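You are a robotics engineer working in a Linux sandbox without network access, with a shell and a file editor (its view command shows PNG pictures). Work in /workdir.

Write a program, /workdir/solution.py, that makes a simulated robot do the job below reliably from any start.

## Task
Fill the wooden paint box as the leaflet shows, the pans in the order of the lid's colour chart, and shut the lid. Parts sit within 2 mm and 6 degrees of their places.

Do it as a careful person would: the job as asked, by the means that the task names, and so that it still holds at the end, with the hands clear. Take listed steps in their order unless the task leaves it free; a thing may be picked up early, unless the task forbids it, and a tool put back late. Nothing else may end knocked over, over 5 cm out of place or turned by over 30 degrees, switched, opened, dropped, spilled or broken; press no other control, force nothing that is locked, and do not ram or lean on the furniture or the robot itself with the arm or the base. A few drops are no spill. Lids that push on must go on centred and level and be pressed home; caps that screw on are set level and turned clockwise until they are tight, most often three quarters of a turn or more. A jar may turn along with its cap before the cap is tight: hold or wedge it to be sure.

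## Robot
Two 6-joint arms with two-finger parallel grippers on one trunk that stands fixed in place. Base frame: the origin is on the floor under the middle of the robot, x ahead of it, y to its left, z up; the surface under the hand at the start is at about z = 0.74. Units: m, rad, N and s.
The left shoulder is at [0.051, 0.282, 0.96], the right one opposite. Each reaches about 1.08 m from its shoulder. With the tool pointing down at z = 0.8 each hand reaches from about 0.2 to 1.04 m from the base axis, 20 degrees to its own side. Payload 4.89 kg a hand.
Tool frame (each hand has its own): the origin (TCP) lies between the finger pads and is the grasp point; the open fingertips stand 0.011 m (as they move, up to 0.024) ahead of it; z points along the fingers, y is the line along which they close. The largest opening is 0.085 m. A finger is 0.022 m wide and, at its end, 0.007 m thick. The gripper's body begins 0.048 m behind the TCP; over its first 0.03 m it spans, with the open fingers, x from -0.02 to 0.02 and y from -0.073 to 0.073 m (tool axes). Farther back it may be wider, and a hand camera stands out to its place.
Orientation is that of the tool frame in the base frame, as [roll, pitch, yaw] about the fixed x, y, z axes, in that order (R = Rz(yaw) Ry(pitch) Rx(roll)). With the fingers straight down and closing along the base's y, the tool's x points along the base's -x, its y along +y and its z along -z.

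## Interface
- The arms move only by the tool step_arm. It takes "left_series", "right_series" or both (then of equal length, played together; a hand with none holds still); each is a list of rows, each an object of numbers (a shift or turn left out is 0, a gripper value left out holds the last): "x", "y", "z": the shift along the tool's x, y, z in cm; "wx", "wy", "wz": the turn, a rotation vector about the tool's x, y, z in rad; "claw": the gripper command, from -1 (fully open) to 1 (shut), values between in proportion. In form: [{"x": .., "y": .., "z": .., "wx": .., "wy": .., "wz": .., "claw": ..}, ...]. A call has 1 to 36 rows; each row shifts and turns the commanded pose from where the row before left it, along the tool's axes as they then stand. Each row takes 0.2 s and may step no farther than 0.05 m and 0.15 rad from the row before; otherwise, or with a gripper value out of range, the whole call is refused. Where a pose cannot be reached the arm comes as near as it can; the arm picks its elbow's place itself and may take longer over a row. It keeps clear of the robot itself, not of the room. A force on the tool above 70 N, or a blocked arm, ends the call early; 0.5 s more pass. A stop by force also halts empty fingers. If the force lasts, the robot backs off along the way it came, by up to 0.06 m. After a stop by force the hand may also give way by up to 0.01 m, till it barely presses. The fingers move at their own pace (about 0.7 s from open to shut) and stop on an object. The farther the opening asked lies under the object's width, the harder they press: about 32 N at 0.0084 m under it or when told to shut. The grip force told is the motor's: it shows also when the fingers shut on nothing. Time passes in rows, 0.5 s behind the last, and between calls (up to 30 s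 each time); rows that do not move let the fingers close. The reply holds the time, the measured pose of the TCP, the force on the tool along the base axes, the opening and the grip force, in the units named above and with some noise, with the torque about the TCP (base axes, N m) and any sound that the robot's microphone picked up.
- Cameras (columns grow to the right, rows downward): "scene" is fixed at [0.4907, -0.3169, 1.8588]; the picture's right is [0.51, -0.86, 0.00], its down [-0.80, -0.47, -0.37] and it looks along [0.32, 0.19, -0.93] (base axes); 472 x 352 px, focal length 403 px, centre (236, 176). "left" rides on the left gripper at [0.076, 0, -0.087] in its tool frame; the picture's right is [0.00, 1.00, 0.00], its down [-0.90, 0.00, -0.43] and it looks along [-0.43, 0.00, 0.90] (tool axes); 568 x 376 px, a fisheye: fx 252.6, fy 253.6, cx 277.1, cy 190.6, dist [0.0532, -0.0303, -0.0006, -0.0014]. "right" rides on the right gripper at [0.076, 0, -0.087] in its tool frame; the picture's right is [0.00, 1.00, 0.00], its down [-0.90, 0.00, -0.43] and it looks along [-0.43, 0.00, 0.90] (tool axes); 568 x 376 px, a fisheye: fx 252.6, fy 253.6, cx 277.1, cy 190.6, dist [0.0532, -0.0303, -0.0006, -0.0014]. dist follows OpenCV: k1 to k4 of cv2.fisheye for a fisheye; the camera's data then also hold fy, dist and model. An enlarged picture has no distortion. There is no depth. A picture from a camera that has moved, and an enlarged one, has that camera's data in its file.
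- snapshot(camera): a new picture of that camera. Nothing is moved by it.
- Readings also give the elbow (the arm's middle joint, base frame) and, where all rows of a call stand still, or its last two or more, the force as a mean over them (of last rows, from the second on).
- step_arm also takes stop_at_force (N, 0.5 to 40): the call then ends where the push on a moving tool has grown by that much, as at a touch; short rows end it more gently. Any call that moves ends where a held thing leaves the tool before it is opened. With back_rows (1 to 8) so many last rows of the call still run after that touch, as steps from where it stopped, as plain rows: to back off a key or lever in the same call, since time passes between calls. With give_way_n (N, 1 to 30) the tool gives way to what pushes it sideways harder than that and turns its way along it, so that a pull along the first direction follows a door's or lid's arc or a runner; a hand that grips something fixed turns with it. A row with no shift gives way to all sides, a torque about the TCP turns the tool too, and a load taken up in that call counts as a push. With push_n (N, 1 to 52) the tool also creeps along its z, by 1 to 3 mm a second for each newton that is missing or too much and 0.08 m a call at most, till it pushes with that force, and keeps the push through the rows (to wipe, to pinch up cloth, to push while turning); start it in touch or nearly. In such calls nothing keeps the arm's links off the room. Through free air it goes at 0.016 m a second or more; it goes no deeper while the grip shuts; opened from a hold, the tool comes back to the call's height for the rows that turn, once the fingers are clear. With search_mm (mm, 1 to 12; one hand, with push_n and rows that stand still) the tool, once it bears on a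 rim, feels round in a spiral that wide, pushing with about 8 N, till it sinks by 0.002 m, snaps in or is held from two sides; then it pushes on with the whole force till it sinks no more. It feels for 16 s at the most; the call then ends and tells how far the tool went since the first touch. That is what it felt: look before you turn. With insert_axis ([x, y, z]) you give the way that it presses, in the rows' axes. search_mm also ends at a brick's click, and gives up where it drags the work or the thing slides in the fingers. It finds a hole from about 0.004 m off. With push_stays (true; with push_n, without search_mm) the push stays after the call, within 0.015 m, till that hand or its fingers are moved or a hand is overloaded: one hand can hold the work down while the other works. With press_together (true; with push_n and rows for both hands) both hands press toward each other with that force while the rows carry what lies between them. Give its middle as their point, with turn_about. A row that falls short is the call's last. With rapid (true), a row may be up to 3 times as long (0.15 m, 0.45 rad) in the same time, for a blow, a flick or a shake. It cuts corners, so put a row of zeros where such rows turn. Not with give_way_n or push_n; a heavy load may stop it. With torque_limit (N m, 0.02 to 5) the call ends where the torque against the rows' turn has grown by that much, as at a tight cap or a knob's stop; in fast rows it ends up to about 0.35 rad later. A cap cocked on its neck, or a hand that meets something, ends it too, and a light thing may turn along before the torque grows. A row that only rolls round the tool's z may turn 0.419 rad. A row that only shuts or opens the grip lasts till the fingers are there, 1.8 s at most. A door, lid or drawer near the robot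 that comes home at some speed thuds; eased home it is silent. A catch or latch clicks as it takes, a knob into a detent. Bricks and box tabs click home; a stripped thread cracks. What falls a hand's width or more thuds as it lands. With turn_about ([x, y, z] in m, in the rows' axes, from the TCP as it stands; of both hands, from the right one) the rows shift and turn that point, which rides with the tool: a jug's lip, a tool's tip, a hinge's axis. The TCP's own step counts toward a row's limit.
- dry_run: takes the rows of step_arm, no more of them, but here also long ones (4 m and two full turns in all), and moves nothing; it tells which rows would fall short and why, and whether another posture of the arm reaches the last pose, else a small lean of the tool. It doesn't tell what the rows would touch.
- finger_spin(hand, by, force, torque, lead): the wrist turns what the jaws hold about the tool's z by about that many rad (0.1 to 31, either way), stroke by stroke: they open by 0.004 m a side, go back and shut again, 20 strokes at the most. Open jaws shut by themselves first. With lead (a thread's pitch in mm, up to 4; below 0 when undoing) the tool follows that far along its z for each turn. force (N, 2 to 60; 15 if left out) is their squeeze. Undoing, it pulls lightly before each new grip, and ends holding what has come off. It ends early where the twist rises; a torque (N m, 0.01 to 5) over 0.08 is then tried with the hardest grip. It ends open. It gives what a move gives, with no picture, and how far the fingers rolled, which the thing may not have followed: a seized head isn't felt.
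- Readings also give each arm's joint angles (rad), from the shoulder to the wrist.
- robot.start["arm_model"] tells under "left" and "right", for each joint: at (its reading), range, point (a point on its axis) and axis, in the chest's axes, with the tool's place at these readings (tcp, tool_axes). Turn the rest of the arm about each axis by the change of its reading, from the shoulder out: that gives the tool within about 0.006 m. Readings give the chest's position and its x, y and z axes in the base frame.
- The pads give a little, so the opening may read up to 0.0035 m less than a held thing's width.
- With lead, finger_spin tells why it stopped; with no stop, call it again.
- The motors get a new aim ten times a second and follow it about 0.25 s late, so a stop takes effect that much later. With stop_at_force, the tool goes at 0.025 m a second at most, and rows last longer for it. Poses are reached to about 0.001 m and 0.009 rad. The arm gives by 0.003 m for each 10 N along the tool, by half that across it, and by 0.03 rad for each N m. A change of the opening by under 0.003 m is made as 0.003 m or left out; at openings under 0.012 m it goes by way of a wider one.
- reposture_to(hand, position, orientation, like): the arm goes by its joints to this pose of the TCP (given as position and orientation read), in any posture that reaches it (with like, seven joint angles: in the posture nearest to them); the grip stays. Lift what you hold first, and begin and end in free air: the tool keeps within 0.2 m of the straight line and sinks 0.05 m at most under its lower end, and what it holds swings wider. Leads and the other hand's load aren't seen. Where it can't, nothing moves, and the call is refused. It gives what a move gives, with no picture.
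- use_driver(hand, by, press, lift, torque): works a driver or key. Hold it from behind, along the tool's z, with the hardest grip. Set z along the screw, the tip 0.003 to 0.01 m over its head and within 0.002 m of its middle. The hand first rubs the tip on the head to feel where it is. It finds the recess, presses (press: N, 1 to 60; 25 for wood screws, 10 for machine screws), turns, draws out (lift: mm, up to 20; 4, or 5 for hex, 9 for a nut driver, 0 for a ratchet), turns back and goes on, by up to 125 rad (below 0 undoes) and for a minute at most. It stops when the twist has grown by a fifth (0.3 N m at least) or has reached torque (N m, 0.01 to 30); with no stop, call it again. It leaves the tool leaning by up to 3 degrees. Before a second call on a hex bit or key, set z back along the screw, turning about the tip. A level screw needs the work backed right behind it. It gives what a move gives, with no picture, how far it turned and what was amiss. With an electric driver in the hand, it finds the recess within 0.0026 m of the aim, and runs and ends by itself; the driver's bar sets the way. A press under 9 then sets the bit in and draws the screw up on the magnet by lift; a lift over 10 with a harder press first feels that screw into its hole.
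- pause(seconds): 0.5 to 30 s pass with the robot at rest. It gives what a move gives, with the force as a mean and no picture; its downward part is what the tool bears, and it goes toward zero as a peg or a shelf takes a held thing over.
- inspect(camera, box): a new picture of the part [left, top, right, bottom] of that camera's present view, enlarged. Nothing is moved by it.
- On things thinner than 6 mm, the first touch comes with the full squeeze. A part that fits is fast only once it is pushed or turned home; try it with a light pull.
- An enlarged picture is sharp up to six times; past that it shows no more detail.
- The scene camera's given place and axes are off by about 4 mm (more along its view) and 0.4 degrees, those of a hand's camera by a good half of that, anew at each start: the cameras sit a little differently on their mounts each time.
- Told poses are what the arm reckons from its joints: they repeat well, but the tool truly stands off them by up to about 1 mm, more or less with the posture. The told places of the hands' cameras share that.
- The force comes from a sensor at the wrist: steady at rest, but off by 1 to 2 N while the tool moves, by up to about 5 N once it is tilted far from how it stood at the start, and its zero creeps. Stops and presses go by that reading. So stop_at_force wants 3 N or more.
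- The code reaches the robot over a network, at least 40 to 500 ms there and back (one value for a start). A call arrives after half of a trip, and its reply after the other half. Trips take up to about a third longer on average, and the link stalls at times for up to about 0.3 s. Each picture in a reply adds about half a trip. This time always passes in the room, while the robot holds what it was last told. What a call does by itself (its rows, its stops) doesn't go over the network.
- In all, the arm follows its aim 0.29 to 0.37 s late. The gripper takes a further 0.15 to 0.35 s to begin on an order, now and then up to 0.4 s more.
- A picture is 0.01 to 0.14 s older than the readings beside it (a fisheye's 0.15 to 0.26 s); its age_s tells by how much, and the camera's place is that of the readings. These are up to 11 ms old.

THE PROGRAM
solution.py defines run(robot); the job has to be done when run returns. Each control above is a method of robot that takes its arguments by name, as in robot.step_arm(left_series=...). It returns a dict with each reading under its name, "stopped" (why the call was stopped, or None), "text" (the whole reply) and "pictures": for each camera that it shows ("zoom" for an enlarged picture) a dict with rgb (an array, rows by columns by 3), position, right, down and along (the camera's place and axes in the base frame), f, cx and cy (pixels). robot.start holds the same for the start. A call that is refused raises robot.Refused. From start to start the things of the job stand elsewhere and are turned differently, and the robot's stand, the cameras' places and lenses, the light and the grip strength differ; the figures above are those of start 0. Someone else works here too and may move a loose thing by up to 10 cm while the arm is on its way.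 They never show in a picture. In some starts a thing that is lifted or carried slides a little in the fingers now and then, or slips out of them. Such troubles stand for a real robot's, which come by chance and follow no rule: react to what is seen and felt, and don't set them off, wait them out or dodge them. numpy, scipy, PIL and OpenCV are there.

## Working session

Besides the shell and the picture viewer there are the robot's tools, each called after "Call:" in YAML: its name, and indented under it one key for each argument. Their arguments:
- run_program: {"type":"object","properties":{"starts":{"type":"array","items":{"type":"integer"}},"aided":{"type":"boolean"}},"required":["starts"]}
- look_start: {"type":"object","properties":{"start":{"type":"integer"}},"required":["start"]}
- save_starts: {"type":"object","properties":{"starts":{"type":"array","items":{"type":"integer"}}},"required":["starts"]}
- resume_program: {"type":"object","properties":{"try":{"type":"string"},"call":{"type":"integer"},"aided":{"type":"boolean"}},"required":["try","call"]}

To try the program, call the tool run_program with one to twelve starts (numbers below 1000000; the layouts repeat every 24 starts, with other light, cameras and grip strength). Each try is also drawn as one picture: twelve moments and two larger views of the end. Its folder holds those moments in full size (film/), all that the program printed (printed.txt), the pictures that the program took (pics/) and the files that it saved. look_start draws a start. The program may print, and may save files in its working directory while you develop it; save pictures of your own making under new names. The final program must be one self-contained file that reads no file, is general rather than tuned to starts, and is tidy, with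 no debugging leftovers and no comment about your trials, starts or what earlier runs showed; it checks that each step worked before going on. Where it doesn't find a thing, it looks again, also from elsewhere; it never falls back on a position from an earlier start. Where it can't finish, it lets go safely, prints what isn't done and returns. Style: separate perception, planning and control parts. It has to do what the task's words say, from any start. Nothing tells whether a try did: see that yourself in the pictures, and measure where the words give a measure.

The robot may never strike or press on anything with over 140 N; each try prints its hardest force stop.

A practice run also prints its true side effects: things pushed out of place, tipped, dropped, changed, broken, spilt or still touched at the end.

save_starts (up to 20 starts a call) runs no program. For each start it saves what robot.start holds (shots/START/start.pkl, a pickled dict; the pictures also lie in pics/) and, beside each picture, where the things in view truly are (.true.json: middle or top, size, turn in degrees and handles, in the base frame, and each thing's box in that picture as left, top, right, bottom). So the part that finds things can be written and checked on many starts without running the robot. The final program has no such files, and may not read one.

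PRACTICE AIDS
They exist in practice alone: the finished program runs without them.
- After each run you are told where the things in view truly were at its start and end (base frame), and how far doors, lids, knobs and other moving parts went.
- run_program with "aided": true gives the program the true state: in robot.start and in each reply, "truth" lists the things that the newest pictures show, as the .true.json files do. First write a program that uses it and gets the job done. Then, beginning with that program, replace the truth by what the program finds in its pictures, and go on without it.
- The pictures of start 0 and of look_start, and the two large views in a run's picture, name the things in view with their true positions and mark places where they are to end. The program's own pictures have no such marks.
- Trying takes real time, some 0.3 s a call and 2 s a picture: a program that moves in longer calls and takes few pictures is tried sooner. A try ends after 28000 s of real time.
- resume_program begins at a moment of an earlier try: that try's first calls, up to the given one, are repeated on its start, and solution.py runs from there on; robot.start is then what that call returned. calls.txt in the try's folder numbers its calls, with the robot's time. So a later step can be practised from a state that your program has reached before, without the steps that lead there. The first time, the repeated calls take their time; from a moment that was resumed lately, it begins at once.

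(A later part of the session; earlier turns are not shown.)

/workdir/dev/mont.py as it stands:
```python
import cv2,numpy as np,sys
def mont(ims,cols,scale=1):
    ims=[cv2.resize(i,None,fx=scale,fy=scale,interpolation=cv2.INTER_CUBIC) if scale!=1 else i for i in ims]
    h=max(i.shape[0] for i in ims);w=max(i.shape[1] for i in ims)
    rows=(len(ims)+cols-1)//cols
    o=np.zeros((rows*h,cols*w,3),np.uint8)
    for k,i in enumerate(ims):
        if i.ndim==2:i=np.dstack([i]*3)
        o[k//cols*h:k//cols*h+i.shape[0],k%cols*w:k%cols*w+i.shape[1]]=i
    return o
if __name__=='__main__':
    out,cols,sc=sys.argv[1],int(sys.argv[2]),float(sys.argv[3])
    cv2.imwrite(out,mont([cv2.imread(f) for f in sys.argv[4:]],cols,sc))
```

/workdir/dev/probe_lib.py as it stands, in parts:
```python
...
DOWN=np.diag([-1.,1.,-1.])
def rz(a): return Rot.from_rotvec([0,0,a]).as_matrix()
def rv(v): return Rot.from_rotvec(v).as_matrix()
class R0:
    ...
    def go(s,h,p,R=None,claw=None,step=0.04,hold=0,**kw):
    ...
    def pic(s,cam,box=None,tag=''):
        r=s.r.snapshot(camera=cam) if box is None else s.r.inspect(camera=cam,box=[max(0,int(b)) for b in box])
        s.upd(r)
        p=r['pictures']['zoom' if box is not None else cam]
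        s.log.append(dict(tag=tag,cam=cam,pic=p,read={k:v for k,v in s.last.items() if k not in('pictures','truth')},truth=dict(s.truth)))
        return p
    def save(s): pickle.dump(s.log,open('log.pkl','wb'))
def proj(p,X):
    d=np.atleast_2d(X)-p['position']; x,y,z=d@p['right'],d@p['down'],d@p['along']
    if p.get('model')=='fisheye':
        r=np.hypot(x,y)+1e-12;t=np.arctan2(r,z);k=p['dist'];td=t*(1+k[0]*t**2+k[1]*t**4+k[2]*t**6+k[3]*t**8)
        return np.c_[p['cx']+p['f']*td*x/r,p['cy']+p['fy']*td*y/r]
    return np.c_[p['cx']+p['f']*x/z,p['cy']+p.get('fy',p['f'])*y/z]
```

Call:
run_program:
  starts: [2]
  aided: true

```text
start 2: the program ran to its end; ended at 73 s after 45 calls; force stops 0; side effects: none; picture: runs/006_start2/film.png
truly, at the start (base frame, m): wooden paint box middle [0.88, -0.119, 0.751], turned -16.0 degrees; large green pan middle [0.822, 0.097, 0.748], turned -105.0 degrees; large red pan middle [0.693, -0.249, 0.748], turned 57.0 degrees; large blue pan middle [0.638, 0.201, 0.748], turned -119.0 degrees; large yellow pan middle [0.715, 0.221, 0.748], turned 152.0 degrees; large black pan middle [0.661, -0.034, 0.748], turned -149.0 degrees; large pink pan middle [0.657, 0.119, 0.748], turned 138.0 degrees; large brown pan middle [0.611, -0.274, 0.748], turned -47.0 degrees; large teal pan middle [0.635, -0.198, 0.748], turned -167.0 degrees; large orange pan middle [0.689, -0.318, 0.748], turned -79.0 degrees; large purple pan middle [0.577, -0.363, 0.748], turned -12.0 degrees; steel water cup middle [0.77, -0.414, 0.751], turned -163.0 degrees; white wax block middle [0.917, 0.12, 0.747], turned 39.0 degrees; travel brush middle [0.861, -0.403, 0.747], turned 151.0 degrees; paint box lid middle [0.92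, 0.02, 0.824], turned to 125.0 degrees (shut 0.0, open 125.0)
truly, at the end (base frame, m): wooden paint box middle [0.88, -0.119, 0.751], turned -16.0 degrees; large green pan middle [0.822, 0.097, 0.748], turned -105.0 degrees; large red pan middle [0.693, -0.249, 0.748], turned 57.0 degrees; large blue pan middle [0.638, 0.201, 0.748], turned -119.0 degrees; large yellow pan middle [0.715, 0.221, 0.748], turned 152.0 degrees; large black pan middle [0.661, -0.034, 0.748], turned -149.0 degrees; large pink pan middle [0.657, 0.119, 0.748], turned 138.0 degrees; large brown pan middle [0.611, -0.274, 0.748], turned -47.0 degrees; large teal pan middle [0.635, -0.198, 0.748], turned -167.0 degrees; large orange pan middle [0.689, -0.318, 0.748], turned -79.0 degrees; large purple pan middle [0.577, -0.363, 0.748], turned -12.0 degrees; steel water cup middle [0.77, -0.414, 0.751], turned -163.0 degrees; white wax block middle [0.917, 0.12, 0.747], turned 39.0 degrees; travel brush middle [0.861, -0.403, 0.747], turned 151.0 degrees
truly, parts that move: paint box lid turns from 0 (shut) to 125 (open) degrees: 125 at the start, 125 to 125 on the way, 125 at the end
0 0.0 [0.5499, 0.2999, 0.7641] [0.1, -0.3, 1.1] stopped in row 13 (left hand): the force on the tool changed by as much as was asked; the commanded pose now lies on the row's line, as far along as the tool got 20.1
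    [0.5499, 0.2999, 0.7641] [0.1, 0.3, 0.3]
    [0.5497, 0.2999, 0.7854] [3.142, -0.002, -3.14]
0.014 0.014 [0.5499, 0.2997, 0.7645] [0.2, 0.2, 0.8] stopped in row 13 (left hand): the force on the tool changed by as much as was asked; the commanded pose now lies on the row's line, as far along as the tool got 28.1
    [0.55, 0.2997, 0.7645] [0.4, 0.4, 0.1]
    [0.5505, 0.3004, 0.7851] [-3.139, 0.002, 3.136]
0.026 0.026 [0.5508, 0.3001, 0.764] [0.2, 0.2, 0.5] stopped in row 13 (left hand): the force on the tool changed by as much as was asked; the commanded pose now lies on the row's line, as far along as the tool got 36.0
    [0.5508, 0.3001, 0.764] [-0.1, -0.2, 0.1]
    [0.549, 0.3003, 0.785] [3.141, 0.002, -3.14]
0.038 0.0379 [0.5492, 0.3001, 0.763] [0.5, 0.0, 1.0] stopped in row 14 (left hand): the force on the tool changed by as much as was asked; the commanded pose now lies on the row's line, as far along as the tool got 44.1
    [0.5491, 0.3001, 0.763] [0.4, 0.0, 0.7]
    [0.5503, 0.3005, 0.7852] [-3.14, 0.003, -3.14]
0.05 0.05 [0.5505, 0.2999, 0.7613] [0.2, 0.3, 0.5] stopped in row 15 (left hand): the force on the tool changed by as much as was asked; the commanded pose now lies on the row's line, as far along as the tool got 52.5
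    [0.5505, 0.3, 0.7613] [0.1, 0.0, 0.3]
    [0.5501, 0.3002, 0.7846] [-3.14, 0.003, -3.14]
0.06 0.0601 [0.5502, 0.3001, 0.7591] [0.4, 0.0, 0.6] stopped in row 16 (left hand): the force on the tool changed by as much as was asked; the commanded pose now lies on the row's line, as far along as the tool got 61.0
    [0.5502, 0.3001, 0.7592] [-0.1, -0.1, 0.1]
    [0.5498, 0.2995, 0.785] [-3.142, -0.005, -3.14]
0.085 0.0853 [0.5499, 0.3, 0.7511] [0.0, -0.1, 1.0] stopped in row 20 (left hand): the force on the tool changed by as much as was asked; the commanded pose now lies on the row's line, as far along as the tool got 70.4
    [0.5499, 0.3, 0.7511] [0.4, -0.3, 0.6]
    [0.5499, 0.3001, 0.7854] [3.142, 0.004, 3.14]
```

```bash
cd /workdir; cat > dev/m2.py <<'E'
import sys;sys.path.insert(0,'dev')
from probe_lib import *
import cv2
from mont import mont
LL=pickle.load(open('runs/006_start2/log.pkl','rb'))
L=[l for l in LL if l['tag']=='grip']
ims=[]
for k,l in enumerate(L[:3]):
    p=l['pic'];P=np.array(l['read']['left_position']);R=Rot.from_euler('xyz',l['read']['left_orientation']).as_matrix()
    g,gz=np.meshgrid(np.arange(-70,130,1/3)/1000 if k==0 else np.arange(-100,100,1/3)/1000,np.arange(-190,35,1/3)/1000)
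    X=np.zeros((g.size,3));X[:,2]=gz.ravel();X[:,0 if k==0 else 1]=g.ravel()
    uv=proj(p,X@R.T+P).astype(np.float32).reshape(*g.shape,2)
    im=cv2.remap(p['rgb'][...,::-1].copy(),uv[...,0],uv[...,1],cv2.INTER_CUBIC)
    im=(255*(im/255)**0.6).astype(np.uint8)
    x0=-70 if k==0 else -100
    for x in range(x0,x0+200,10):
        for y in range(-190,35,10): cv2.circle(im,(int((x-x0)*3),int((190+y)*3)),3 if x%50==0 and y%50==0 else 1,(0,0,255) if x==0 or y==0 else (255,255,0),-1)
    ims.append(im)
for l in [l for l in LL if l['tag']=='fw'][::3]: ims.append(l['pic']['rgb'][...,::-1])
cv2.imwrite('view/a.png',mont(ims,3))
E
python3 dev/m2.py
```

```text
(no output)
```

View /workdir/view/a.png

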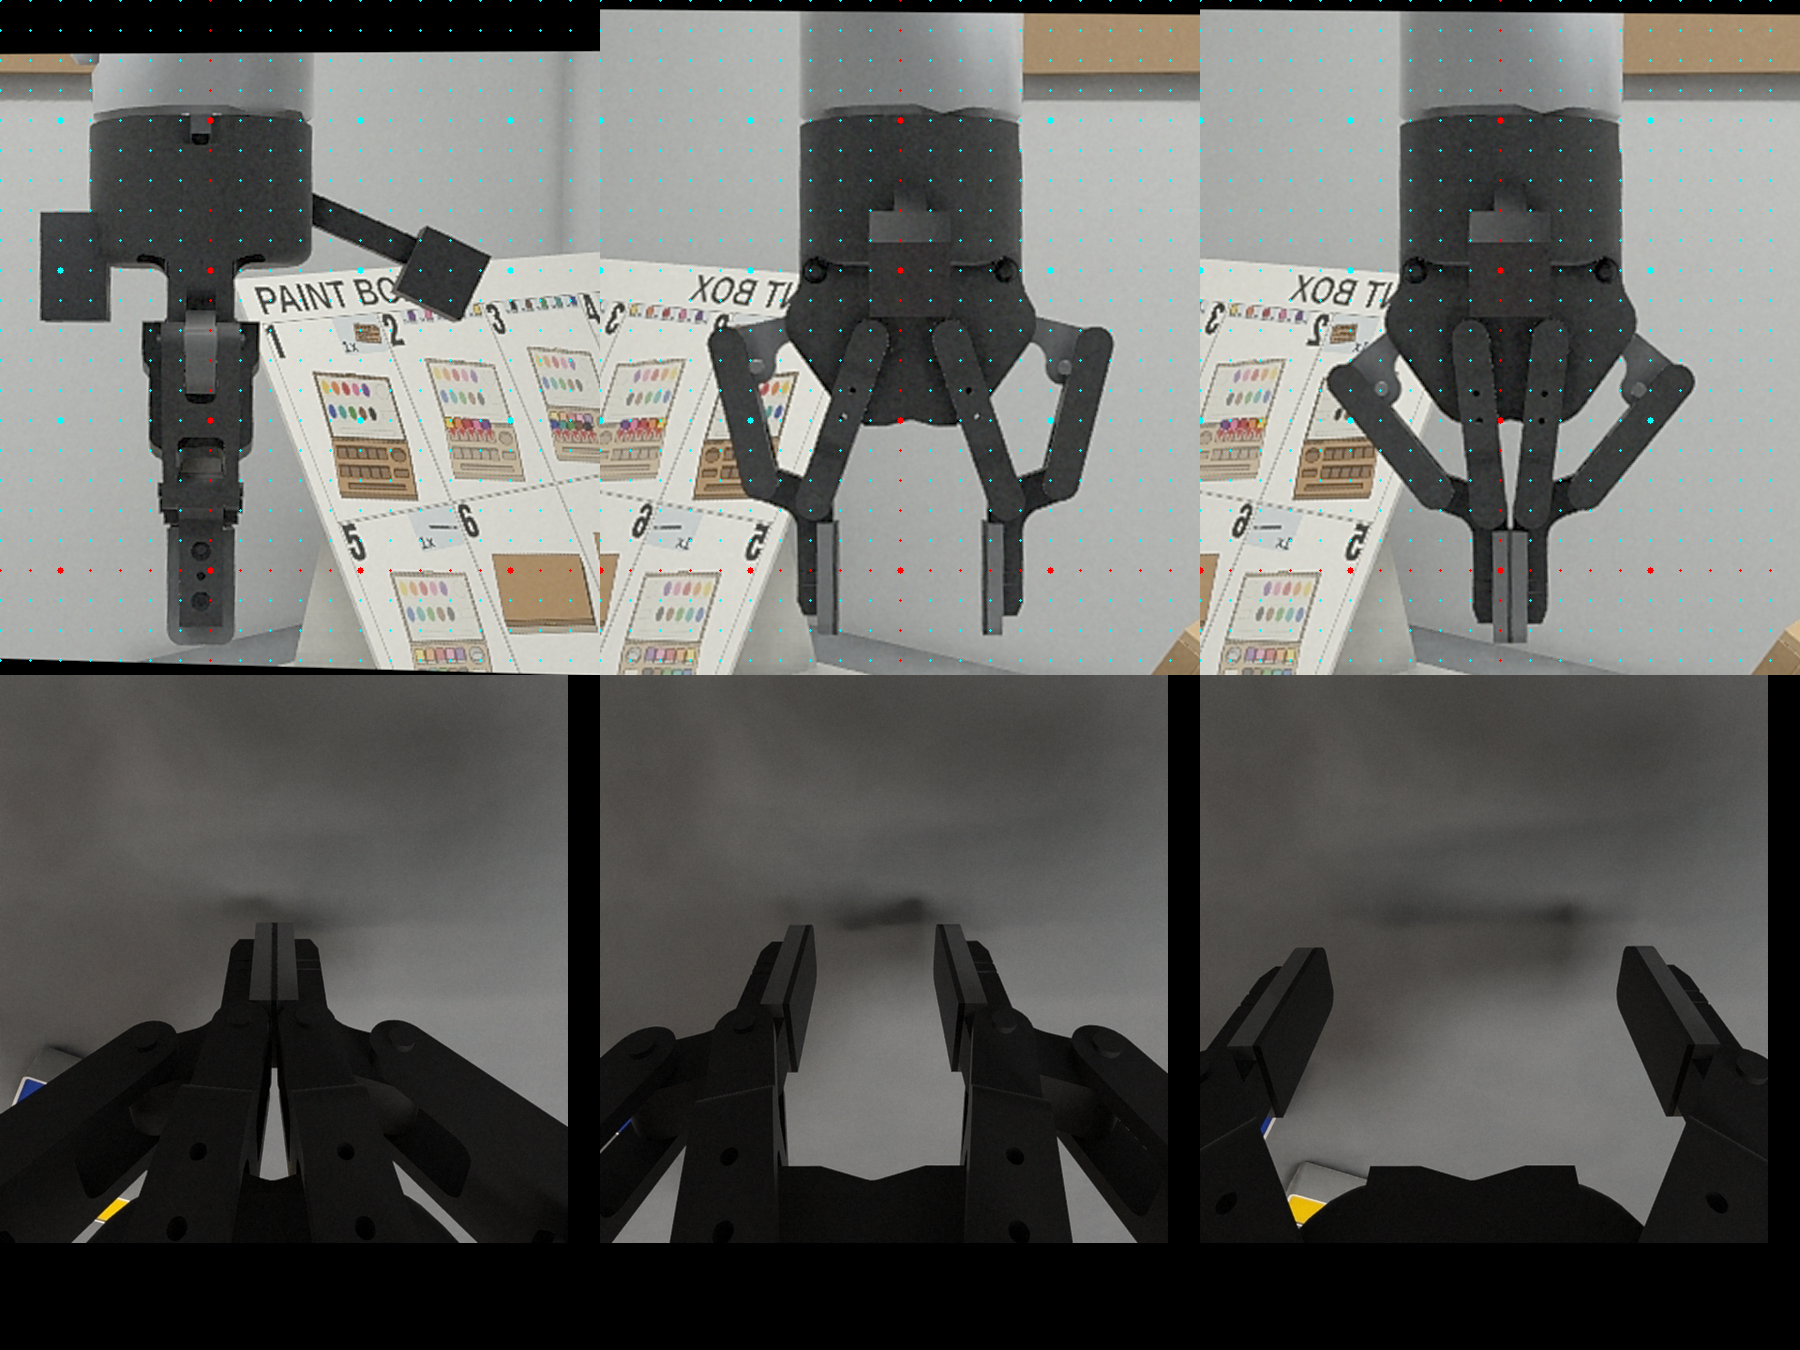

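```bash
cd /workdir; cat dev/probe_lib.py > solution.py; cat >> solution.py <<'E'
def cl(w): return 1-2*w/0.085
def run(robot):
    s=R0(robot)
    b=s.truth['wooden paint box']; c=np.array(b['centre']);c[2]=0.762; a=np.radians(b['yaw']);B=rz(a)
    def tell(r,h): print(r['t'],r[h+'_position'],r[h+'_width'],r[h+'_grasp_force'],r[h+'_contact_force'],(r['stopped'] or '')[:60],[l for l in r['text'].split('\n') if 'sound' in l or 'hear' in l or 'click' in l])
    h='right'
    o=s.truth['large brown pan'];P=np.array(o['centre']);y=(np.radians(o['yaw'])+np.pi/2)%np.pi-np.pi/2
    s.go('left',[0.5,0.4,1.0],DOWN,claw=1)
    s.go(h,[P[0],P[1],0.81],rz(y)@DOWN,claw=cl(0.05));s.pic(h,[170,80,390,300])
    s.go(h,[P[0],P[1],0.756-0.007+0.023]);tell(s.go(h,s.cmd[h][0],claw=cl(0.03)),h)
    s.go(h,[P[0],P[1],0.83])
    W=c+B@[0.0015,-0.014,0]
    s.go(h,W+[0,0,0.042],B@DOWN);s.pic(h,[170,80,390,300]);s.pic(h)
    tell(s.go(h,W+[0,0,0.015],step=0.002,stop_at_force=6),h);s.pic(h,[170,80,390,300])
    tell(s.go(h,s.cmd[h][0],claw=cl(0.046)),h)
    s.go(h,W+[0,0,0.06]);s.pic(h,[170,80,390,300]);print(s.truth['large brown pan'])
    s.go(h,W+[0,0,0.045],claw=cl(0.028),hold=2)
    tell(s.go(h,W+[0,0,0.015],step=0.002,stop_at_force=25),h)
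    s.go(h,W+[0,0,0.06]);s.pic(h,[170,80,390,300]);print(s.truth['large brown pan'])
    s.go(h,W+[0,-0.15,0.2],B@DOWN)
    h='left';H=c+B@[0,0.085,0]
    def back(deg,u=0.14):
        t=np.radians(deg);U=np.array([0,-np.cos(t),np.sin(t)]);N=np.array([0,np.sin(t),np.cos(t)])
        return U*u+N*0.018
    R=B@DOWN
    s.go(h,H+B@[-0.03,0.15,0.2],R);s.go(h,H+B@[-0.03,0.15,0.135],R)
    for deg in (105,90,75,60,45):
        q=back(deg,0.17); q[1]+=0.012; q[2]+=0.005; q[0]=-0.03
        if deg<90: q=back(deg,0.15)+[-0.03,0.006,0.024]
        tell(s.go(h,H+B@q,R,step=0.01),h);s.pic('right');n=s.truth['paint box lid']['now']
        tell(s.go(h,H+B@(q+[0,0.02,0]),R,hold=5),h);s.pic('right');print(deg,n,s.truth['paint box lid']['now'],s.truth['wooden paint box']['centre'])
    s.go(h,s.cmd[h][0]+[0,0,0.1])
    s.save()
E
```

```text
(no output)
```

Call:
run_program:
  starts: [7]
  aided: true

```text
start 7: the program ran to its end; ended at 51 s after 42 calls; force stops 0; side effects: none; picture: runs/007_start7/film.png
truly, at the start (base frame, m): wooden paint box middle [0.78, 0.008, 0.751], turned 0.0 degrees; large green pan middle [0.853, -0.129, 0.748], turned -48.0 degrees; large red pan middle [0.771, 0.209, 0.748], turned 36.0 degrees; large blue pan middle [0.829, 0.272, 0.748], turned 40.0 degrees; large yellow pan middle [0.943, -0.009, 0.748], turned -92.0 degrees; large black pan middle [0.933, 0.146, 0.748], turned -103.0 degrees; large pink pan middle [0.576, 0.219, 0.748], turned -101.0 degrees; large brown pan middle [0.623, -0.119, 0.748], turned -91.0 degrees; large teal pan middle [0.696, -0.202, 0.748], turned 144.0 degrees; large orange pan middle [0.824, -0.334, 0.748], turned 31.0 degrees; large purple pan middle [0.852, -0.439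, 0.748], turned -47.0 degrees; steel water cup middle [0.695, -0.34, 0.751], turned -59.0 degrees; white wax block middle [0.847, -0.223, 0.747], turned 10.0 degrees; travel brush middle [0.942, -0.268, 0.747], turned 157.0 degrees; paint box lid middle [0.781, 0.153, 0.824], turned to 125.0 degrees (shut 0.0, open 125.0)
truly, at the end (base frame, m): wooden paint box middle [0.78, 0.008, 0.751], turned 0.0 degrees; large green pan middle [0.853, -0.129, 0.748], turned -48.0 degrees; large red pan middle [0.771, 0.209, 0.748], turned 36.0 degrees; large blue pan middle [0.829, 0.272, 0.748], turned 40.0 degrees; large yellow pan middle [0.943, -0.009, 0.748], turned -92.0 degrees; large black pan middle [0.933, 0.146, 0.748], turned -103.0 degrees; large pink pan middle [0.576, 0.219, 0.748], turned -101.0 degrees; large brown pan middle [0.781, -0.006, 0.763], turned 180.0 degrees; large teal pan middle [0.696, -0.202, 0.748], turned 144.0 degrees; large orange pan middle [0.824, -0.334, 0.748], turned 31.0 degrees; large purple pan middle [0.852, -0.439, 0.748], turned -47.0 degrees; steel water cup middle [0.695, -0.34, 0.751], turned -59.0 degrees; white wax block middle [0.847, -0.223, 0.747], turned 10.0 degrees; travel brush middle [0.942, -0.268, 0.747], turned 157.0 degrees; paint box lid middle [0.78, 0.008, 0.775], turned to -0.0 degrees (shut 0.0, open 125.0); paint box leaflet middle [1.101, -0.308, 0.873], turned -91.0 degrees
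truly, parts that move: paint box lid turns from 0 (shut) to 125 (open) degrees: 125 at the start, -0 to 125 on the way, -0 at the end
7.2 [0.6229, -0.1192, 0.7721] 0.0379 26.0 [-0.3, 1.0, 0.6]  []
14.2 [0.7814, -0.0063, 0.7919] 0.0379 26.5 [0.0, 1.1, 0.5] stopped in row 10 (right hand): the force on the tool change []
15.4 [0.7814, -0.0063, 0.7919] 0.046 0.1 [0.3, 1.3, -0.2]  []
{'name': 'large brown pan', 'centre': [0.781, -0.006, 0.763], 'size': [0.026, 0.038, 0.016], 'yaw': 180.0, 'tilt': 0, 'foot_top_z': [0.755, 0.771]}
21.5 [0.7822, -0.0058, 0.7944] 0.0281 0.1 [-0.4, 0.2, 3.0] stopped in row 16 (right hand): the force on the tool change []
{'name': 'large brown pan', 'centre': [0.781, -0.005, 0.763], 'size': [0.026, 0.038, 0.016], 'yaw': 180.0, 'tilt': 0, 'foot_top_z': [0.755, 0.771]}
30.7 [0.7488, 0.1657, 0.9259] 0.0 27.5 [0.0, 1.2, 0.1]  []
32.8 [0.7489, 0.1854, 0.9259] 0.0 27.5 [-0.1, 0.4, 0.4]  []
105 104.9 112.3 [0.78, 0.008, 0.751]
35.0 [0.7488, 0.122, 0.9361] 0.0 27.5 [-0.3, 0.8, 0.3]  []
37.0 [0.7487, 0.1417, 0.9361] 0.0 27.1 [0.0, -0.3, 0.3]  []
90 89.9 89.9 [0.78, 0.008, 0.751]
39.2 [0.7489, 0.0767, 0.9346] 0.0 27.5 [0.0, 0.8, 0.2]  []
41.2 [0.7488, 0.0967, 0.9346] 0.0 27.6 [-0.4, -0.3, 0.4]  []
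75 73.8 73.8 [0.78, 0.008, 0.751]
43.2 [0.7489, 0.0391, 0.9242] 0.0 27.7 [-0.1, 0.5, 0.5]  []
45.2 [0.7479, 0.0583, 0.9244] 0.0 26.9 [0.2, -0.3, 0.1]  ['heard: click']
60 48.4 -0.0 [0.78, 0.008, 0.751]
47.2 [0.748, 0.0043, 0.9038] 0.0 27.2 [0.0, 0.6, 0.4]  []
49.3 [0.7487, 0.0245, 0.9036] 0.0 27.2 [0.2, -0.2, 0.5]  []
45 -0.0 -0.0 [0.78, 0.008, 0.751]
```

```bash
cd /workdir; cat > dev/m3.py <<'E'
import sys;sys.path.insert(0,'dev')
from probe_lib import *
import cv2
from mont import mont
ims=[]
for i in (15,11,20,22,6,4,19,13):
    p=pickle.load(open(f'shots/{i}/start.pkl','rb'))['pictures']['scene']
    gy,gx=np.meshgrid(np.arange(0.4,-1.0,-0.003),np.arange(1.45,0.25,-0.003))
    X=np.c_[gx.ravel(),gy.ravel(),0*gx.ravel()+0.74]
    uv=proj(p,X).astype(np.float32).reshape(*gx.shape,2)
    im=cv2.remap(p['rgb'][...,::-1].copy(),uv[...,0],uv[...,1],cv2.INTER_CUBIC)
    for x in range(3,15):
        for y in range(-10,5): cv2.circle(im,(int((0.4-y/10)/0.003),int((1.45-x/10)/0.003)),3 if x%5==0 and y%5==0 else 1,(255,255,0),-1)
    ims.append(im)
cv2.imwrite('view/a.png',mont(ims,4))
E
python3 dev/m3.py; python3 dev/mont.py view/b.png 3 0.9 $(ls runs/007_start7/pics/*zoom.png | head -3)
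```

```text
(no output)
```

View /workdir/view/a.png

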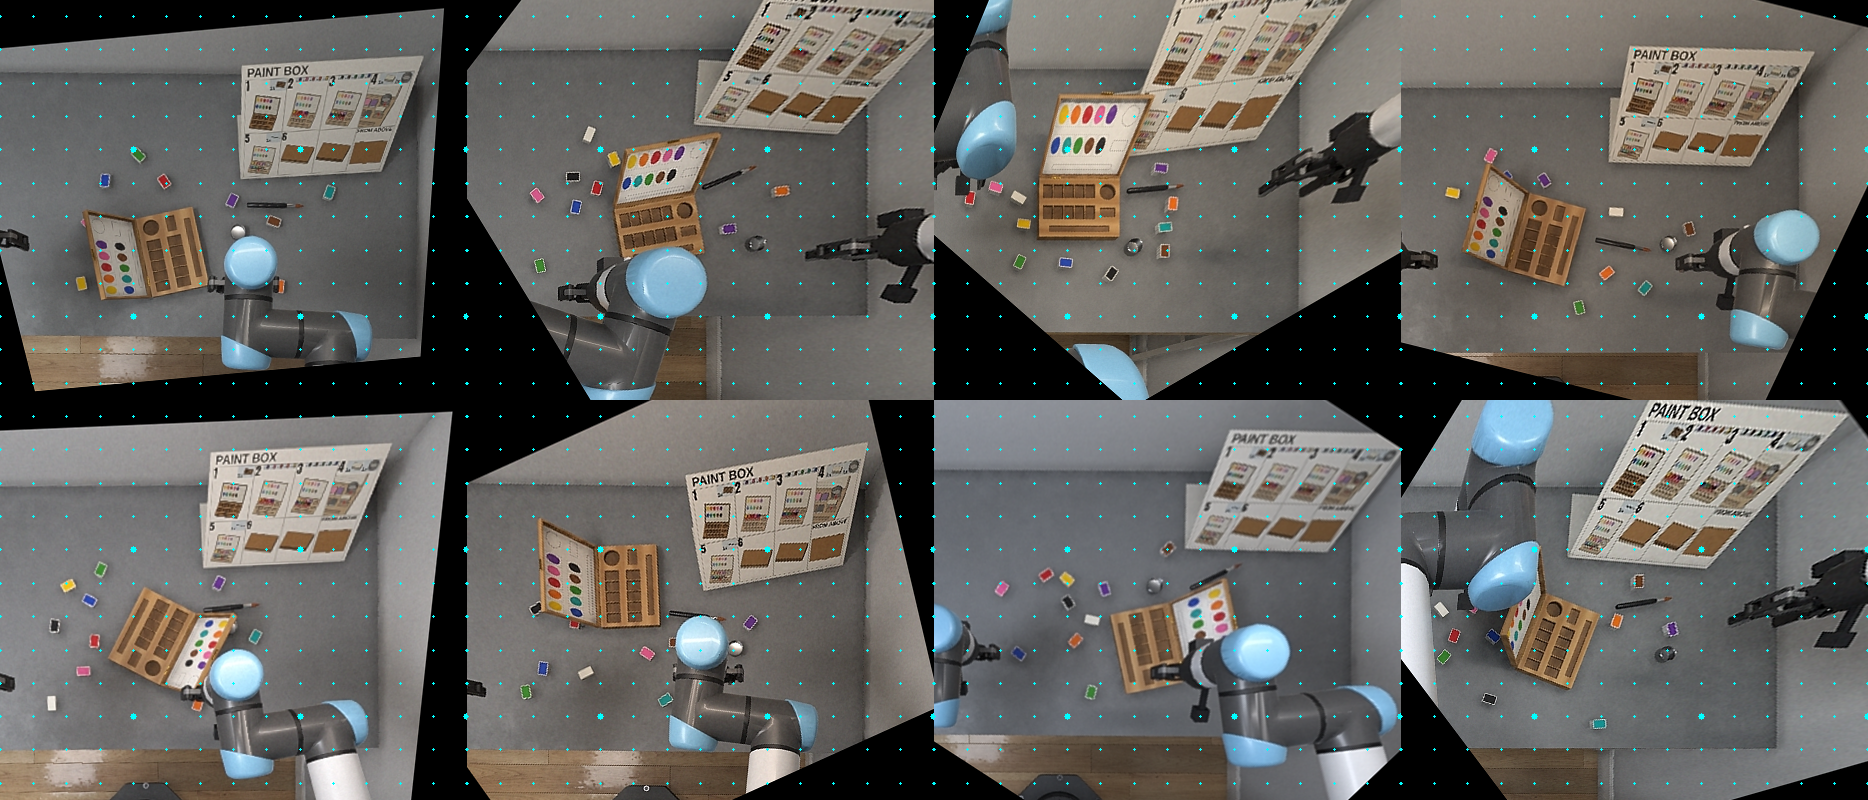

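View /workdir/view/b.png

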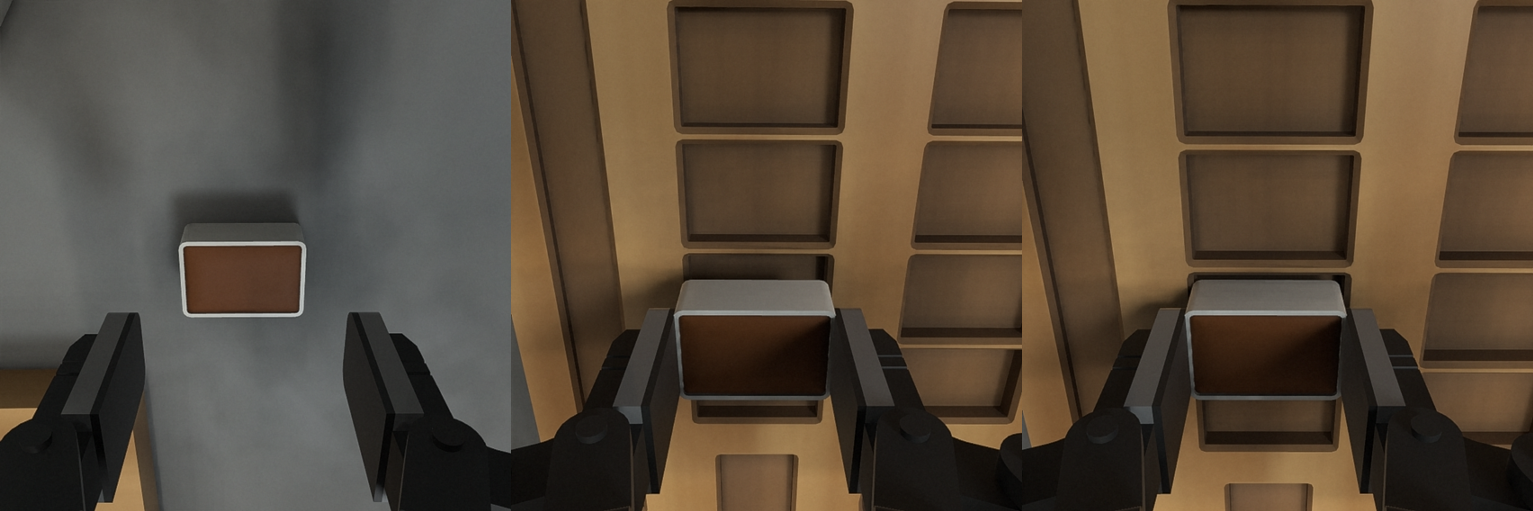

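```bash
mkdir -p /workdir/src; cd /workdir; cat > src/a_common.py <<'E'
"""Fills a wooden paint box as its leaflet shows, and shuts the lid.

The leaflet's steps: the back row of pans, the front row, the wax block and the
water cup, the brush (tip toward the wax block's end), the lid.

Sections: geometry, the shapes of things, perception, planning, control, the job.
Lengths are in metres, angles in radians, and a pose is a 4 x 4 matrix.
"""
import itertools
from collections import namedtuple
from dataclasses import dataclass, field

import cv2
import numpy as np
from scipy.ndimage import gaussian_filter1d
from scipy.optimize import linear_sum_assignment
from scipy.spatial.transform import Rotation

# ----------------------------------------------------------------------------
# Geometry
# ----------------------------------------------------------------------------

MM = 1e-3
DEG = np.pi / 180
X, Y, Z = np.eye(3)


def shift(x=0.0, y=0.0, z=0.0):
    pose = np.eye(4)
    pose[:3, 3] = x, y, z
    return pose


def turn(vector):
    pose = np.eye(4)
    pose[:3, :3] = cv2.Rodrigues(np.asarray(vector, float))[0]
    return pose


def frame(axes, origin):
    pose = np.eye(4)
    pose[:3, :3], pose[:3, 3] = axes, origin
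    return pose


def inverse(pose):
    return frame(pose[:3, :3].T, -pose[:3, :3].T @ pose[:3, 3])


def apply(pose, points):
    return np.asarray(points) @ pose[:3, :3].T + pose[:3, 3]


def place(pose):
    return pose[..., :3, 3]


def heading(pose):
    return np.arctan2(pose[1, 0], pose[0, 0])


def turn_vector(pose):
    return Rotation.from_matrix(pose[:3, :3]).as_rotvec()


def length(vectors):
    return np.linalg.norm(vectors, axis=-1)


def unit(vectors):
    return vectors / (length(vectors)[..., None] + 1e-12)


def wrap(angle, period=2 * np.pi):
    return (angle + period / 2) % period - period / 2


class Block(namedtuple("Block", "pose half")):
    """A cuboid: the pose of its middle and its half sizes."""

    @classmethod
    def spanning(cls, xs, ys, zs):
        ends = np.array([xs, ys, zs], float)
        return cls(shift(*ends.mean(axis=1)), np.abs(ends[:, 1] - ends[:, 0]) / 2)

    def moved(self, pose):
        return Block(pose @ self.pose, self.half)

    def grown(self, margin):
        return Block(self.pose, self.half + margin)

    def corners(self):
        return apply(self.pose, np.array(list(itertools.product((-1, 1), repeat=3))) * self.half)

    def distance(self, points):
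        """Distance of points from the surface, below zero inside."""
        beyond = np.abs((points - place(self.pose)) @ self.pose[:3, :3]) - self.half
        return length(np.maximum(beyond, 0)) + np.minimum(beyond.max(axis=-1), 0)

    def hides(self, eye, points):
        """Tells for each point whether the block lies between it and the eye."""
        start = (eye - place(self.pose)) @ self.pose[:3, :3]
        ray = (points - eye) @ self.pose[:3, :3] + 1e-12
        low, high = (-self.half - start) / ray, (self.half - start) / ray
        enter, leave = np.minimum(low, high).max(axis=-1), np.maximum(low, high).min(axis=-1)
        return (enter < leave) & (enter < 1) & (leave > 0)

E
cat > dev/core_tmp.py <<'E'
exec(open('/workdir/src/a_common.py').read())
Edges = namedtuple("Edges", "points along outward channel")
def tip_reach(w): return np.sqrt(0.0571**2-(w/2-0.0055)**2)-0.0325
def line(a,b,out,ch,sp=2*MM):
    a,b=np.array(a,float),np.array(b,float);n=max(2,int(length(b-a)/sp))
    t=((np.arange(n)+.5)/n)[:,None]
    return Edges(a+t*(b-a),np.tile(unit(b-a),(n,1)),np.tile(out,(n,1)),ch)
def rect(c,hx,hy,sign,ch,inset=2.5*MM,sp=3*MM):
    c=np.array(c)
    return [line(c+[s*hx,-hy+inset,0],c+[s*hx,hy-inset,0],sign*s*X,ch,sp) for s in(-1,1)]+[line(c+[-hx+inset,s*hy,0],c+[hx-inset,s*hy,0],sign*s*Y,ch,sp) for s in(-1,1)]
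def circ(c,r,sign,ch,n=40):
    a=np.arange(n)*2*np.pi/n;o=np.c_[np.cos(a),np.sin(a),0*a]
    return Edges(c+r*o,np.cross(Z,o),sign*o,ch)
class View:
    def __init__(s,p,fix=np.eye(4)):
        A=Rotation.from_matrix(np.column_stack([p['right'],p['down'],p['along']])).as_matrix()
        s.told=frame(A,p['position']);s.pose=s.told@fix;s.p=p;s.log=np.log(p['rgb'].astype(np.float32)+8);s.rgb=p['rgb'].astype(np.float32)
    def project(s,P):
        q=apply(inverse(s.pose),P);p=s.p
        return q[...,:2]/q[...,2:]*p['f']+[p['cx']+OFF,p['cy']+OFF]
OFF=0
def search(v,pose,e,reach):
    P=apply(pose,e.points);ray=P-place(v.pose);n=unit(np.cross(e.along@pose[:3,:3].T,ray));n*=np.sign((n*(e.outward@pose[:3,:3].T)).sum(1))[:,None]
    px=1e-4/length(v.project(P+n*1e-4)-v.project(P))
    k=int(reach/np.median(px)*2)+3;st=np.arange(-k,k+1)[None]*px[:,None]/2
    uv=v.project(P[:,None]+st[...,None]*n[:,None]).astype(np.float32)
    im=v.rgb@np.array(e.channel,np.float32)
    pr=cv2.remap(im,uv[...,0],uv[...,1],cv2.INTER_LINEAR,borderMode=cv2.BORDER_REPLICATE)
    g=-gaussian_filter1d(pr,1.5,axis=1,order=1,mode='nearest')
    i=(g*np.exp(-.5*(st/reach)**2))[:,1:-1].argmax(1)+1;r=np.arange(len(i))
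    for _ in range(2): i=np.clip(i+(g[r,i+1]>g[r,i])*1-(g[r,i-1]>g[r,i])*1,1,2*k-1)
    a,b,c=g[r,i-1],g[r,i],g[r,i+1];d=np.clip((a-c)/(2*(a-2*b+c)-1e-9),-.5,.5)
    off=(i-k+d)*px/2
    ok=(b/(pr[r,i]+8)>0.025)&(uv.min((1,2))>1)&(uv.max((1,2))<566)
    return off,n,px,ok,v.project(P+n*off[:,None])
E
cat > dev/m4.py <<'E'
exec(open('dev/core_tmp.py').read())
import pickle,sys
from scipy.optimize import least_squares
L=[l for l in pickle.load(open('runs/004_start15/log.pkl','rb')) if 'dist' not in l['pic']]
RED=(1,0,0)
names='x0 pitch yb yf hx hy cx cy cr wx wy whx why bx by bhx bhy'.split()
g0=np.array([-91.5,31,47.8,-14,14.8,20.8,83,46,23.8,83,-14,22.8,13.8,0,-62,88.5,9.2])
def model(g):
    x0,pi,yb,yf,hx,hy,cx,cy,cr,wx,wy,whx,why,bx,by,bhx,bhy=g*MM
    E=[]
    for y in(yb,yf):
        for i in range(5): E+=rect([x0+i*pi,y,0],hx,hy,-1,RED,sp=3.3*MM)
    E+=[circ([cx,cy,0],cr,-1,RED)]+rect([wx,wy,0],whx,why,-1,RED)+rect([bx,by,0],bhx,bhy,-1,RED,sp=5.3*MM)+rect([0,0,0],.1175,.085,1,RED)[:3]
    return Edges(*[np.concatenate([e[i] for e in E]) for i in range(3)],RED)
def unpack(x):
    return shift(*x[:3]*MM)@turn(x[3:6]*DEG), shift(0.699+x[6]*MM,-0.112+x[7]*MM,0.762)@turn(Z*(13+x[8])*DEG), x[9:26], x[26:].reshape(-1,6)
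x=np.r_[np.zeros(9),g0,np.zeros(30)];x[0]=2.3;x[1]=2
for reach in (5,3,2,1.2,.8,.8):
    fix,B,g,d=unpack(x);obs=[]
    for l,dd in zip(L,d):
        v=View(l['pic'],fix@shift(*dd[:3]*MM)@turn(dd[3:]*DEG));obs.append(search(v,B,model(g),reach*MM))
    def res(x):
        fix,B,g,d=unpack(x);m=model(g);P=apply(B,m.points);T=m.along@B[:3,:3].T;o=[]
        for l,ob,dd in zip(L,obs,d):
            p=l['pic'];v=l.setdefault('v',View(p));v.pose=v.told@fix@shift(*dd[:3]*MM)@turn(dd[3:]*DEG);u=v.project(P);t=unit(v.project(P+T*1e-3)-u);e=ob[4]-u
            o.append((e[:,0]*t[:,1]-e[:,1]*t[:,0])[ob[3]]/.3)
        o=np.concatenate(o);o=np.sign(o)*np.sqrt(np.log1p((o/reach)**2))*reach
        return np.r_[o,x[:3]/2.5,x[3:6]/.25,(g-g0)/(.01 if reach>2 else 2),(d/[.4,.4,.4,.03,.03,.03]).ravel()]
    r=least_squares(res,x,max_nfev=8);x=r.x
    print(reach,np.round(x[:9],2),np.median(abs(r.fun))*.3)
print(dict(zip(names,np.round(x[9:26],2).tolist())));print(np.round(x[26:].reshape(-1,6),2))
s=pickle.load(open('shots/15/start.pkl','rb'));m=s['arm_model']['right']
tool=frame(np.array(m['tool_axes']).T,np.array(m['tcp'])+[0,0,.96]);mount=inverse(tool)@View(s['pictures']['right']).told
print(np.round(mount,4))
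def fingers(w):
    t=tip_reach(w);E=[];G=(1,1,1)
    for s in(-1,1):
        E+=[line([-.006,s*w/2,t],[.006,s*w/2,t],-Z,G,.6*MM),line([-.011,s*w/2,t-.005],[-.011,s*w/2,t-.03],X,G,1*MM)]
    return Edges(*[np.concatenate([e[i] for e in E]) for i in range(3)],G)
ims=[]
for l in L[1:4]:
    v=View(l['pic'],unpack(x)[0]);T=v.told@inverse(mount);e=fingers(l['read']['right_width']);o=search(v,T,e,2*MM)
    print(np.round(o[0][::4]*1000,2))
    im=cv2.resize(l['pic']['rgb'][440:,60:500,::-1],None,fx=4,fy=4,interpolation=cv2.INTER_CUBIC);im=(255*(im/255)**.6).astype(np.uint8)
    for u in v.project(apply(T,e.points)): cv2.circle(im,(int((u[0]-60+.5)*4),int((u[1]-440+.5)*4)),1,(0,0,255),-1)
cv2.imwrite('view/a.png',im)
E
python3 dev/m4.py
```

```text
5 [ 2.13  2.47 -0.9  -0.07  0.06  0.13 -0.77  0.08 -0.31] 0.130248490424113
3 [ 2.09  2.43 -0.87 -0.07  0.06  0.11 -0.75  0.05 -0.29] 0.11572812118769733
2 [ 2.34  2.14 -0.97 -0.15  0.01  0.06 -0.5   0.11 -0.27] 0.07875523094327636
1.2 [ 2.32  2.14 -0.96 -0.15  0.01  0.06 -0.48  0.1  -0.27] 0.0723030983990348
0.8 [ 2.31  2.15 -0.95 -0.14  0.02  0.06 -0.47  0.09 -0.26] 0.06717525294156007
0.8 [ 2.3   2.15 -0.95 -0.14  0.02  0.06 -0.47  0.09 -0.26] 0.06668944577964214
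{'x0': -92.09, 'pitch': 31.03, 'yb': 48.01, 'yf': -13.97, 'hx': 14.75, 'hy': 20.84, 'cx': 82.95, 'cy': 46.03, 'cr': 23.8, 'wx': 82.94, 'wy': -13.96, 'whx': 22.92, 'why': 13.93, 'bx': 0.01, 'by': -61.96, 'bhx': 88.52, 'bhy': 9.29}
[[-0.09 -0.03 -0.01  0.02  0.01  0.01]
 [ 0.1  -0.01 -0.05 -0.03  0.01  0.02]
 [-0.04  0.13 -0.28 -0.04 -0.01 -0.  ]
 [-0.1   0.13  0.19  0.01 -0.   -0.02]
 [ 0.2  -0.16  0.13  0.03  0.   -0.  ]]
[[-4.000e-04 -9.024e-01 -4.308e-01  7.600e-02]
 [ 1.000e+00  1.000e-04 -1.200e-03  3.000e-04]
 [ 1.100e-03 -4.308e-01  9.024e-01 -8.580e-02]
 [ 0.000e+00  0.000e+00  0.000e+00  1.000e+00]]
[-0.08 -0.08 -0.06 -0.11 -0.11  0.04  0.06  0.07  0.07 -0.39 -1.93  0.02
 -0.43  0.    0.15  0.12 -1.49 -2.2   0.25  0.25 -0.05 -1.51]
[-0.02 -0.05 -0.05 -0.04 -0.04  0.06  0.12  0.08  0.09 -0.34 -1.91  0.1
  0.12  0.09  0.13  0.07  0.27  0.25  0.24  0.26 -0.08 -1.53]
[-0.1  -0.08 -0.1  -0.1  -0.11  0.04  0.03  0.07  0.07 -0.39 -1.93  0.1
  0.12  0.1   0.16  0.13  0.28  0.29  0.26 -0.64  0.01 -1.45]
```

View /workdir/view/a.png

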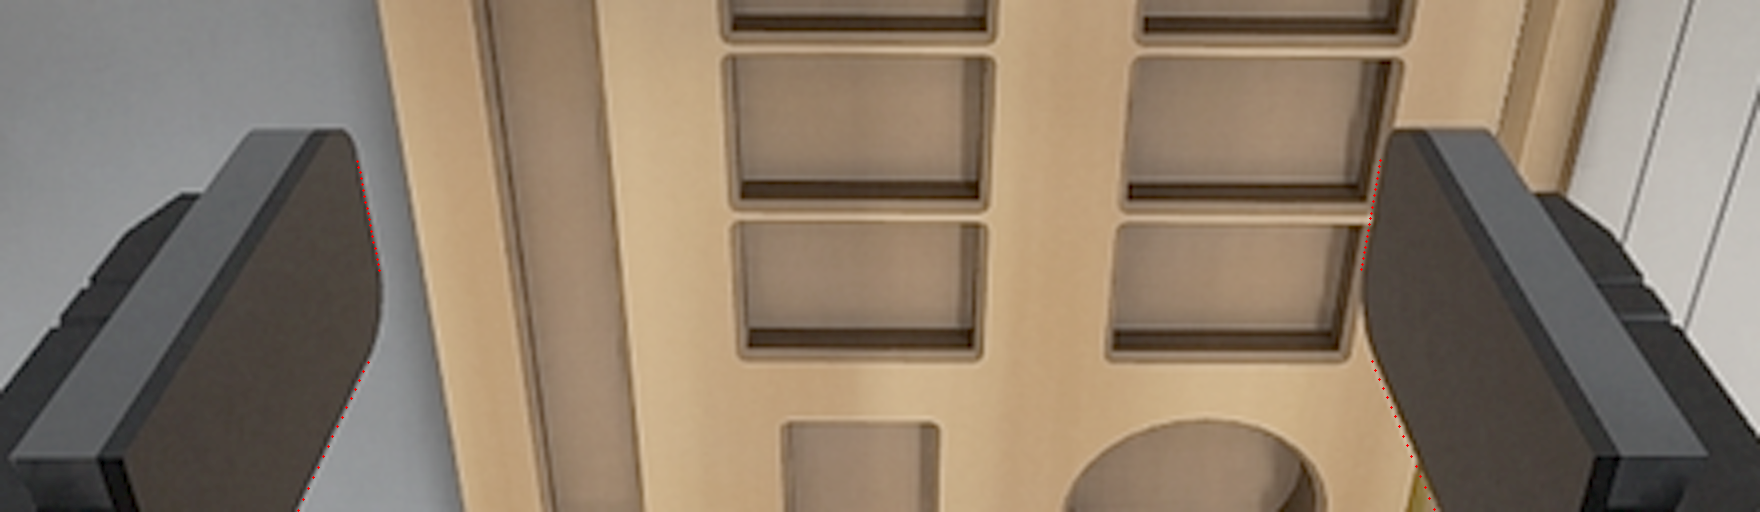

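```bash
cd /workdir; cat dev/probe_lib.py > solution.py; cat >> solution.py <<'E'
def cl(w): return 1-2*w/0.085
def tip(w): return np.sqrt(0.0571**2-(w/2-0.0055)**2)-0.0325
def run(robot):
    s=R0(robot)
    for h,ys in(('left',(0.3,0.03)),('right',(-0.4,-0.15))):
        for x,y,t in((0.62,ys[0],0),(0.9,ys[0],0.4),(0.88,ys[1],0.45),(0.62,ys[1],0)):
            s.go(h,[x,y,0.99],rv([0,-t,0])@DOWN);s.pic(h,None,'survey')
        s.pic(h,[140,110,420,340],'fingers')
        s.go(h,[0.4,0.4*np.sign(ys[0]),1.0],DOWN)
    b=s.truth['wooden paint box']; c=np.array(b['centre']);c[2]=0.762; a=np.radians(b['yaw']-0.35);B=rz(a)
    def tell(r,h): print(r['t'],r[h+'_position'],r[h+'_width'],r[h+'_grasp_force'],(r['stopped'] or '')[:30],r.get('heard'))
    h='right'
    for n,w,hh,d,W in(('white wax block',.024,.014,.008,[.083,-.014,0]),('steel water cup',.044,.022,.008,[.083,.046,0]),('travel brush',.014,.014,.011,[0,-.062,0])):
        o=s.truth[n];P=np.array(o['centre']);y=(np.radians(o['yaw'])+np.pi/2)%np.pi-np.pi/2
        t=0.15
        if 'cup' in n:y=0
        if 'brush' in n:
            s.go(h,[P[0]-.06,P[1],0.88],rv([0,-.2,0])@DOWN);s.pic(h,[127,20,427,320],'brush');break
        T=rv([0,-t,0])@DOWN
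        G=np.array([0,0,hh-d+.005+.006*np.sin(t)])-T[:,2]*(tip(w)-.005)
        P[2]=.74
        s.go(h,P+rz(y)@(G-T[:,2]*.045),rz(y)@T,claw=cl(w+.012));s.pic(h,[170,80,390,300],'close')
        s.go(h,P+rz(y)@G);tell(s.go(h,s.cmd[h][0],claw=cl(w-.009)),h)
        s.go(h,P+rz(y)@G+[0,0,.05])
        W=c+B@W
        s.go(h,W+B@G+[0,0,0.02],B@T);s.pic(h,[170,80,390,300],'held')
        tell(s.go(h,W+B@G-[0,0,0.016],step=0.003,stop_at_force=6),h)
        tell(s.go(h,s.cmd[h][0],claw=cl(w+.008)),h)
        s.go(h,W+B@G+[0,0,0.035]);s.pic(h,[170,80,390,300],'placed');print(s.truth[n])
    s.save()
E
```

```text
(no output)
```

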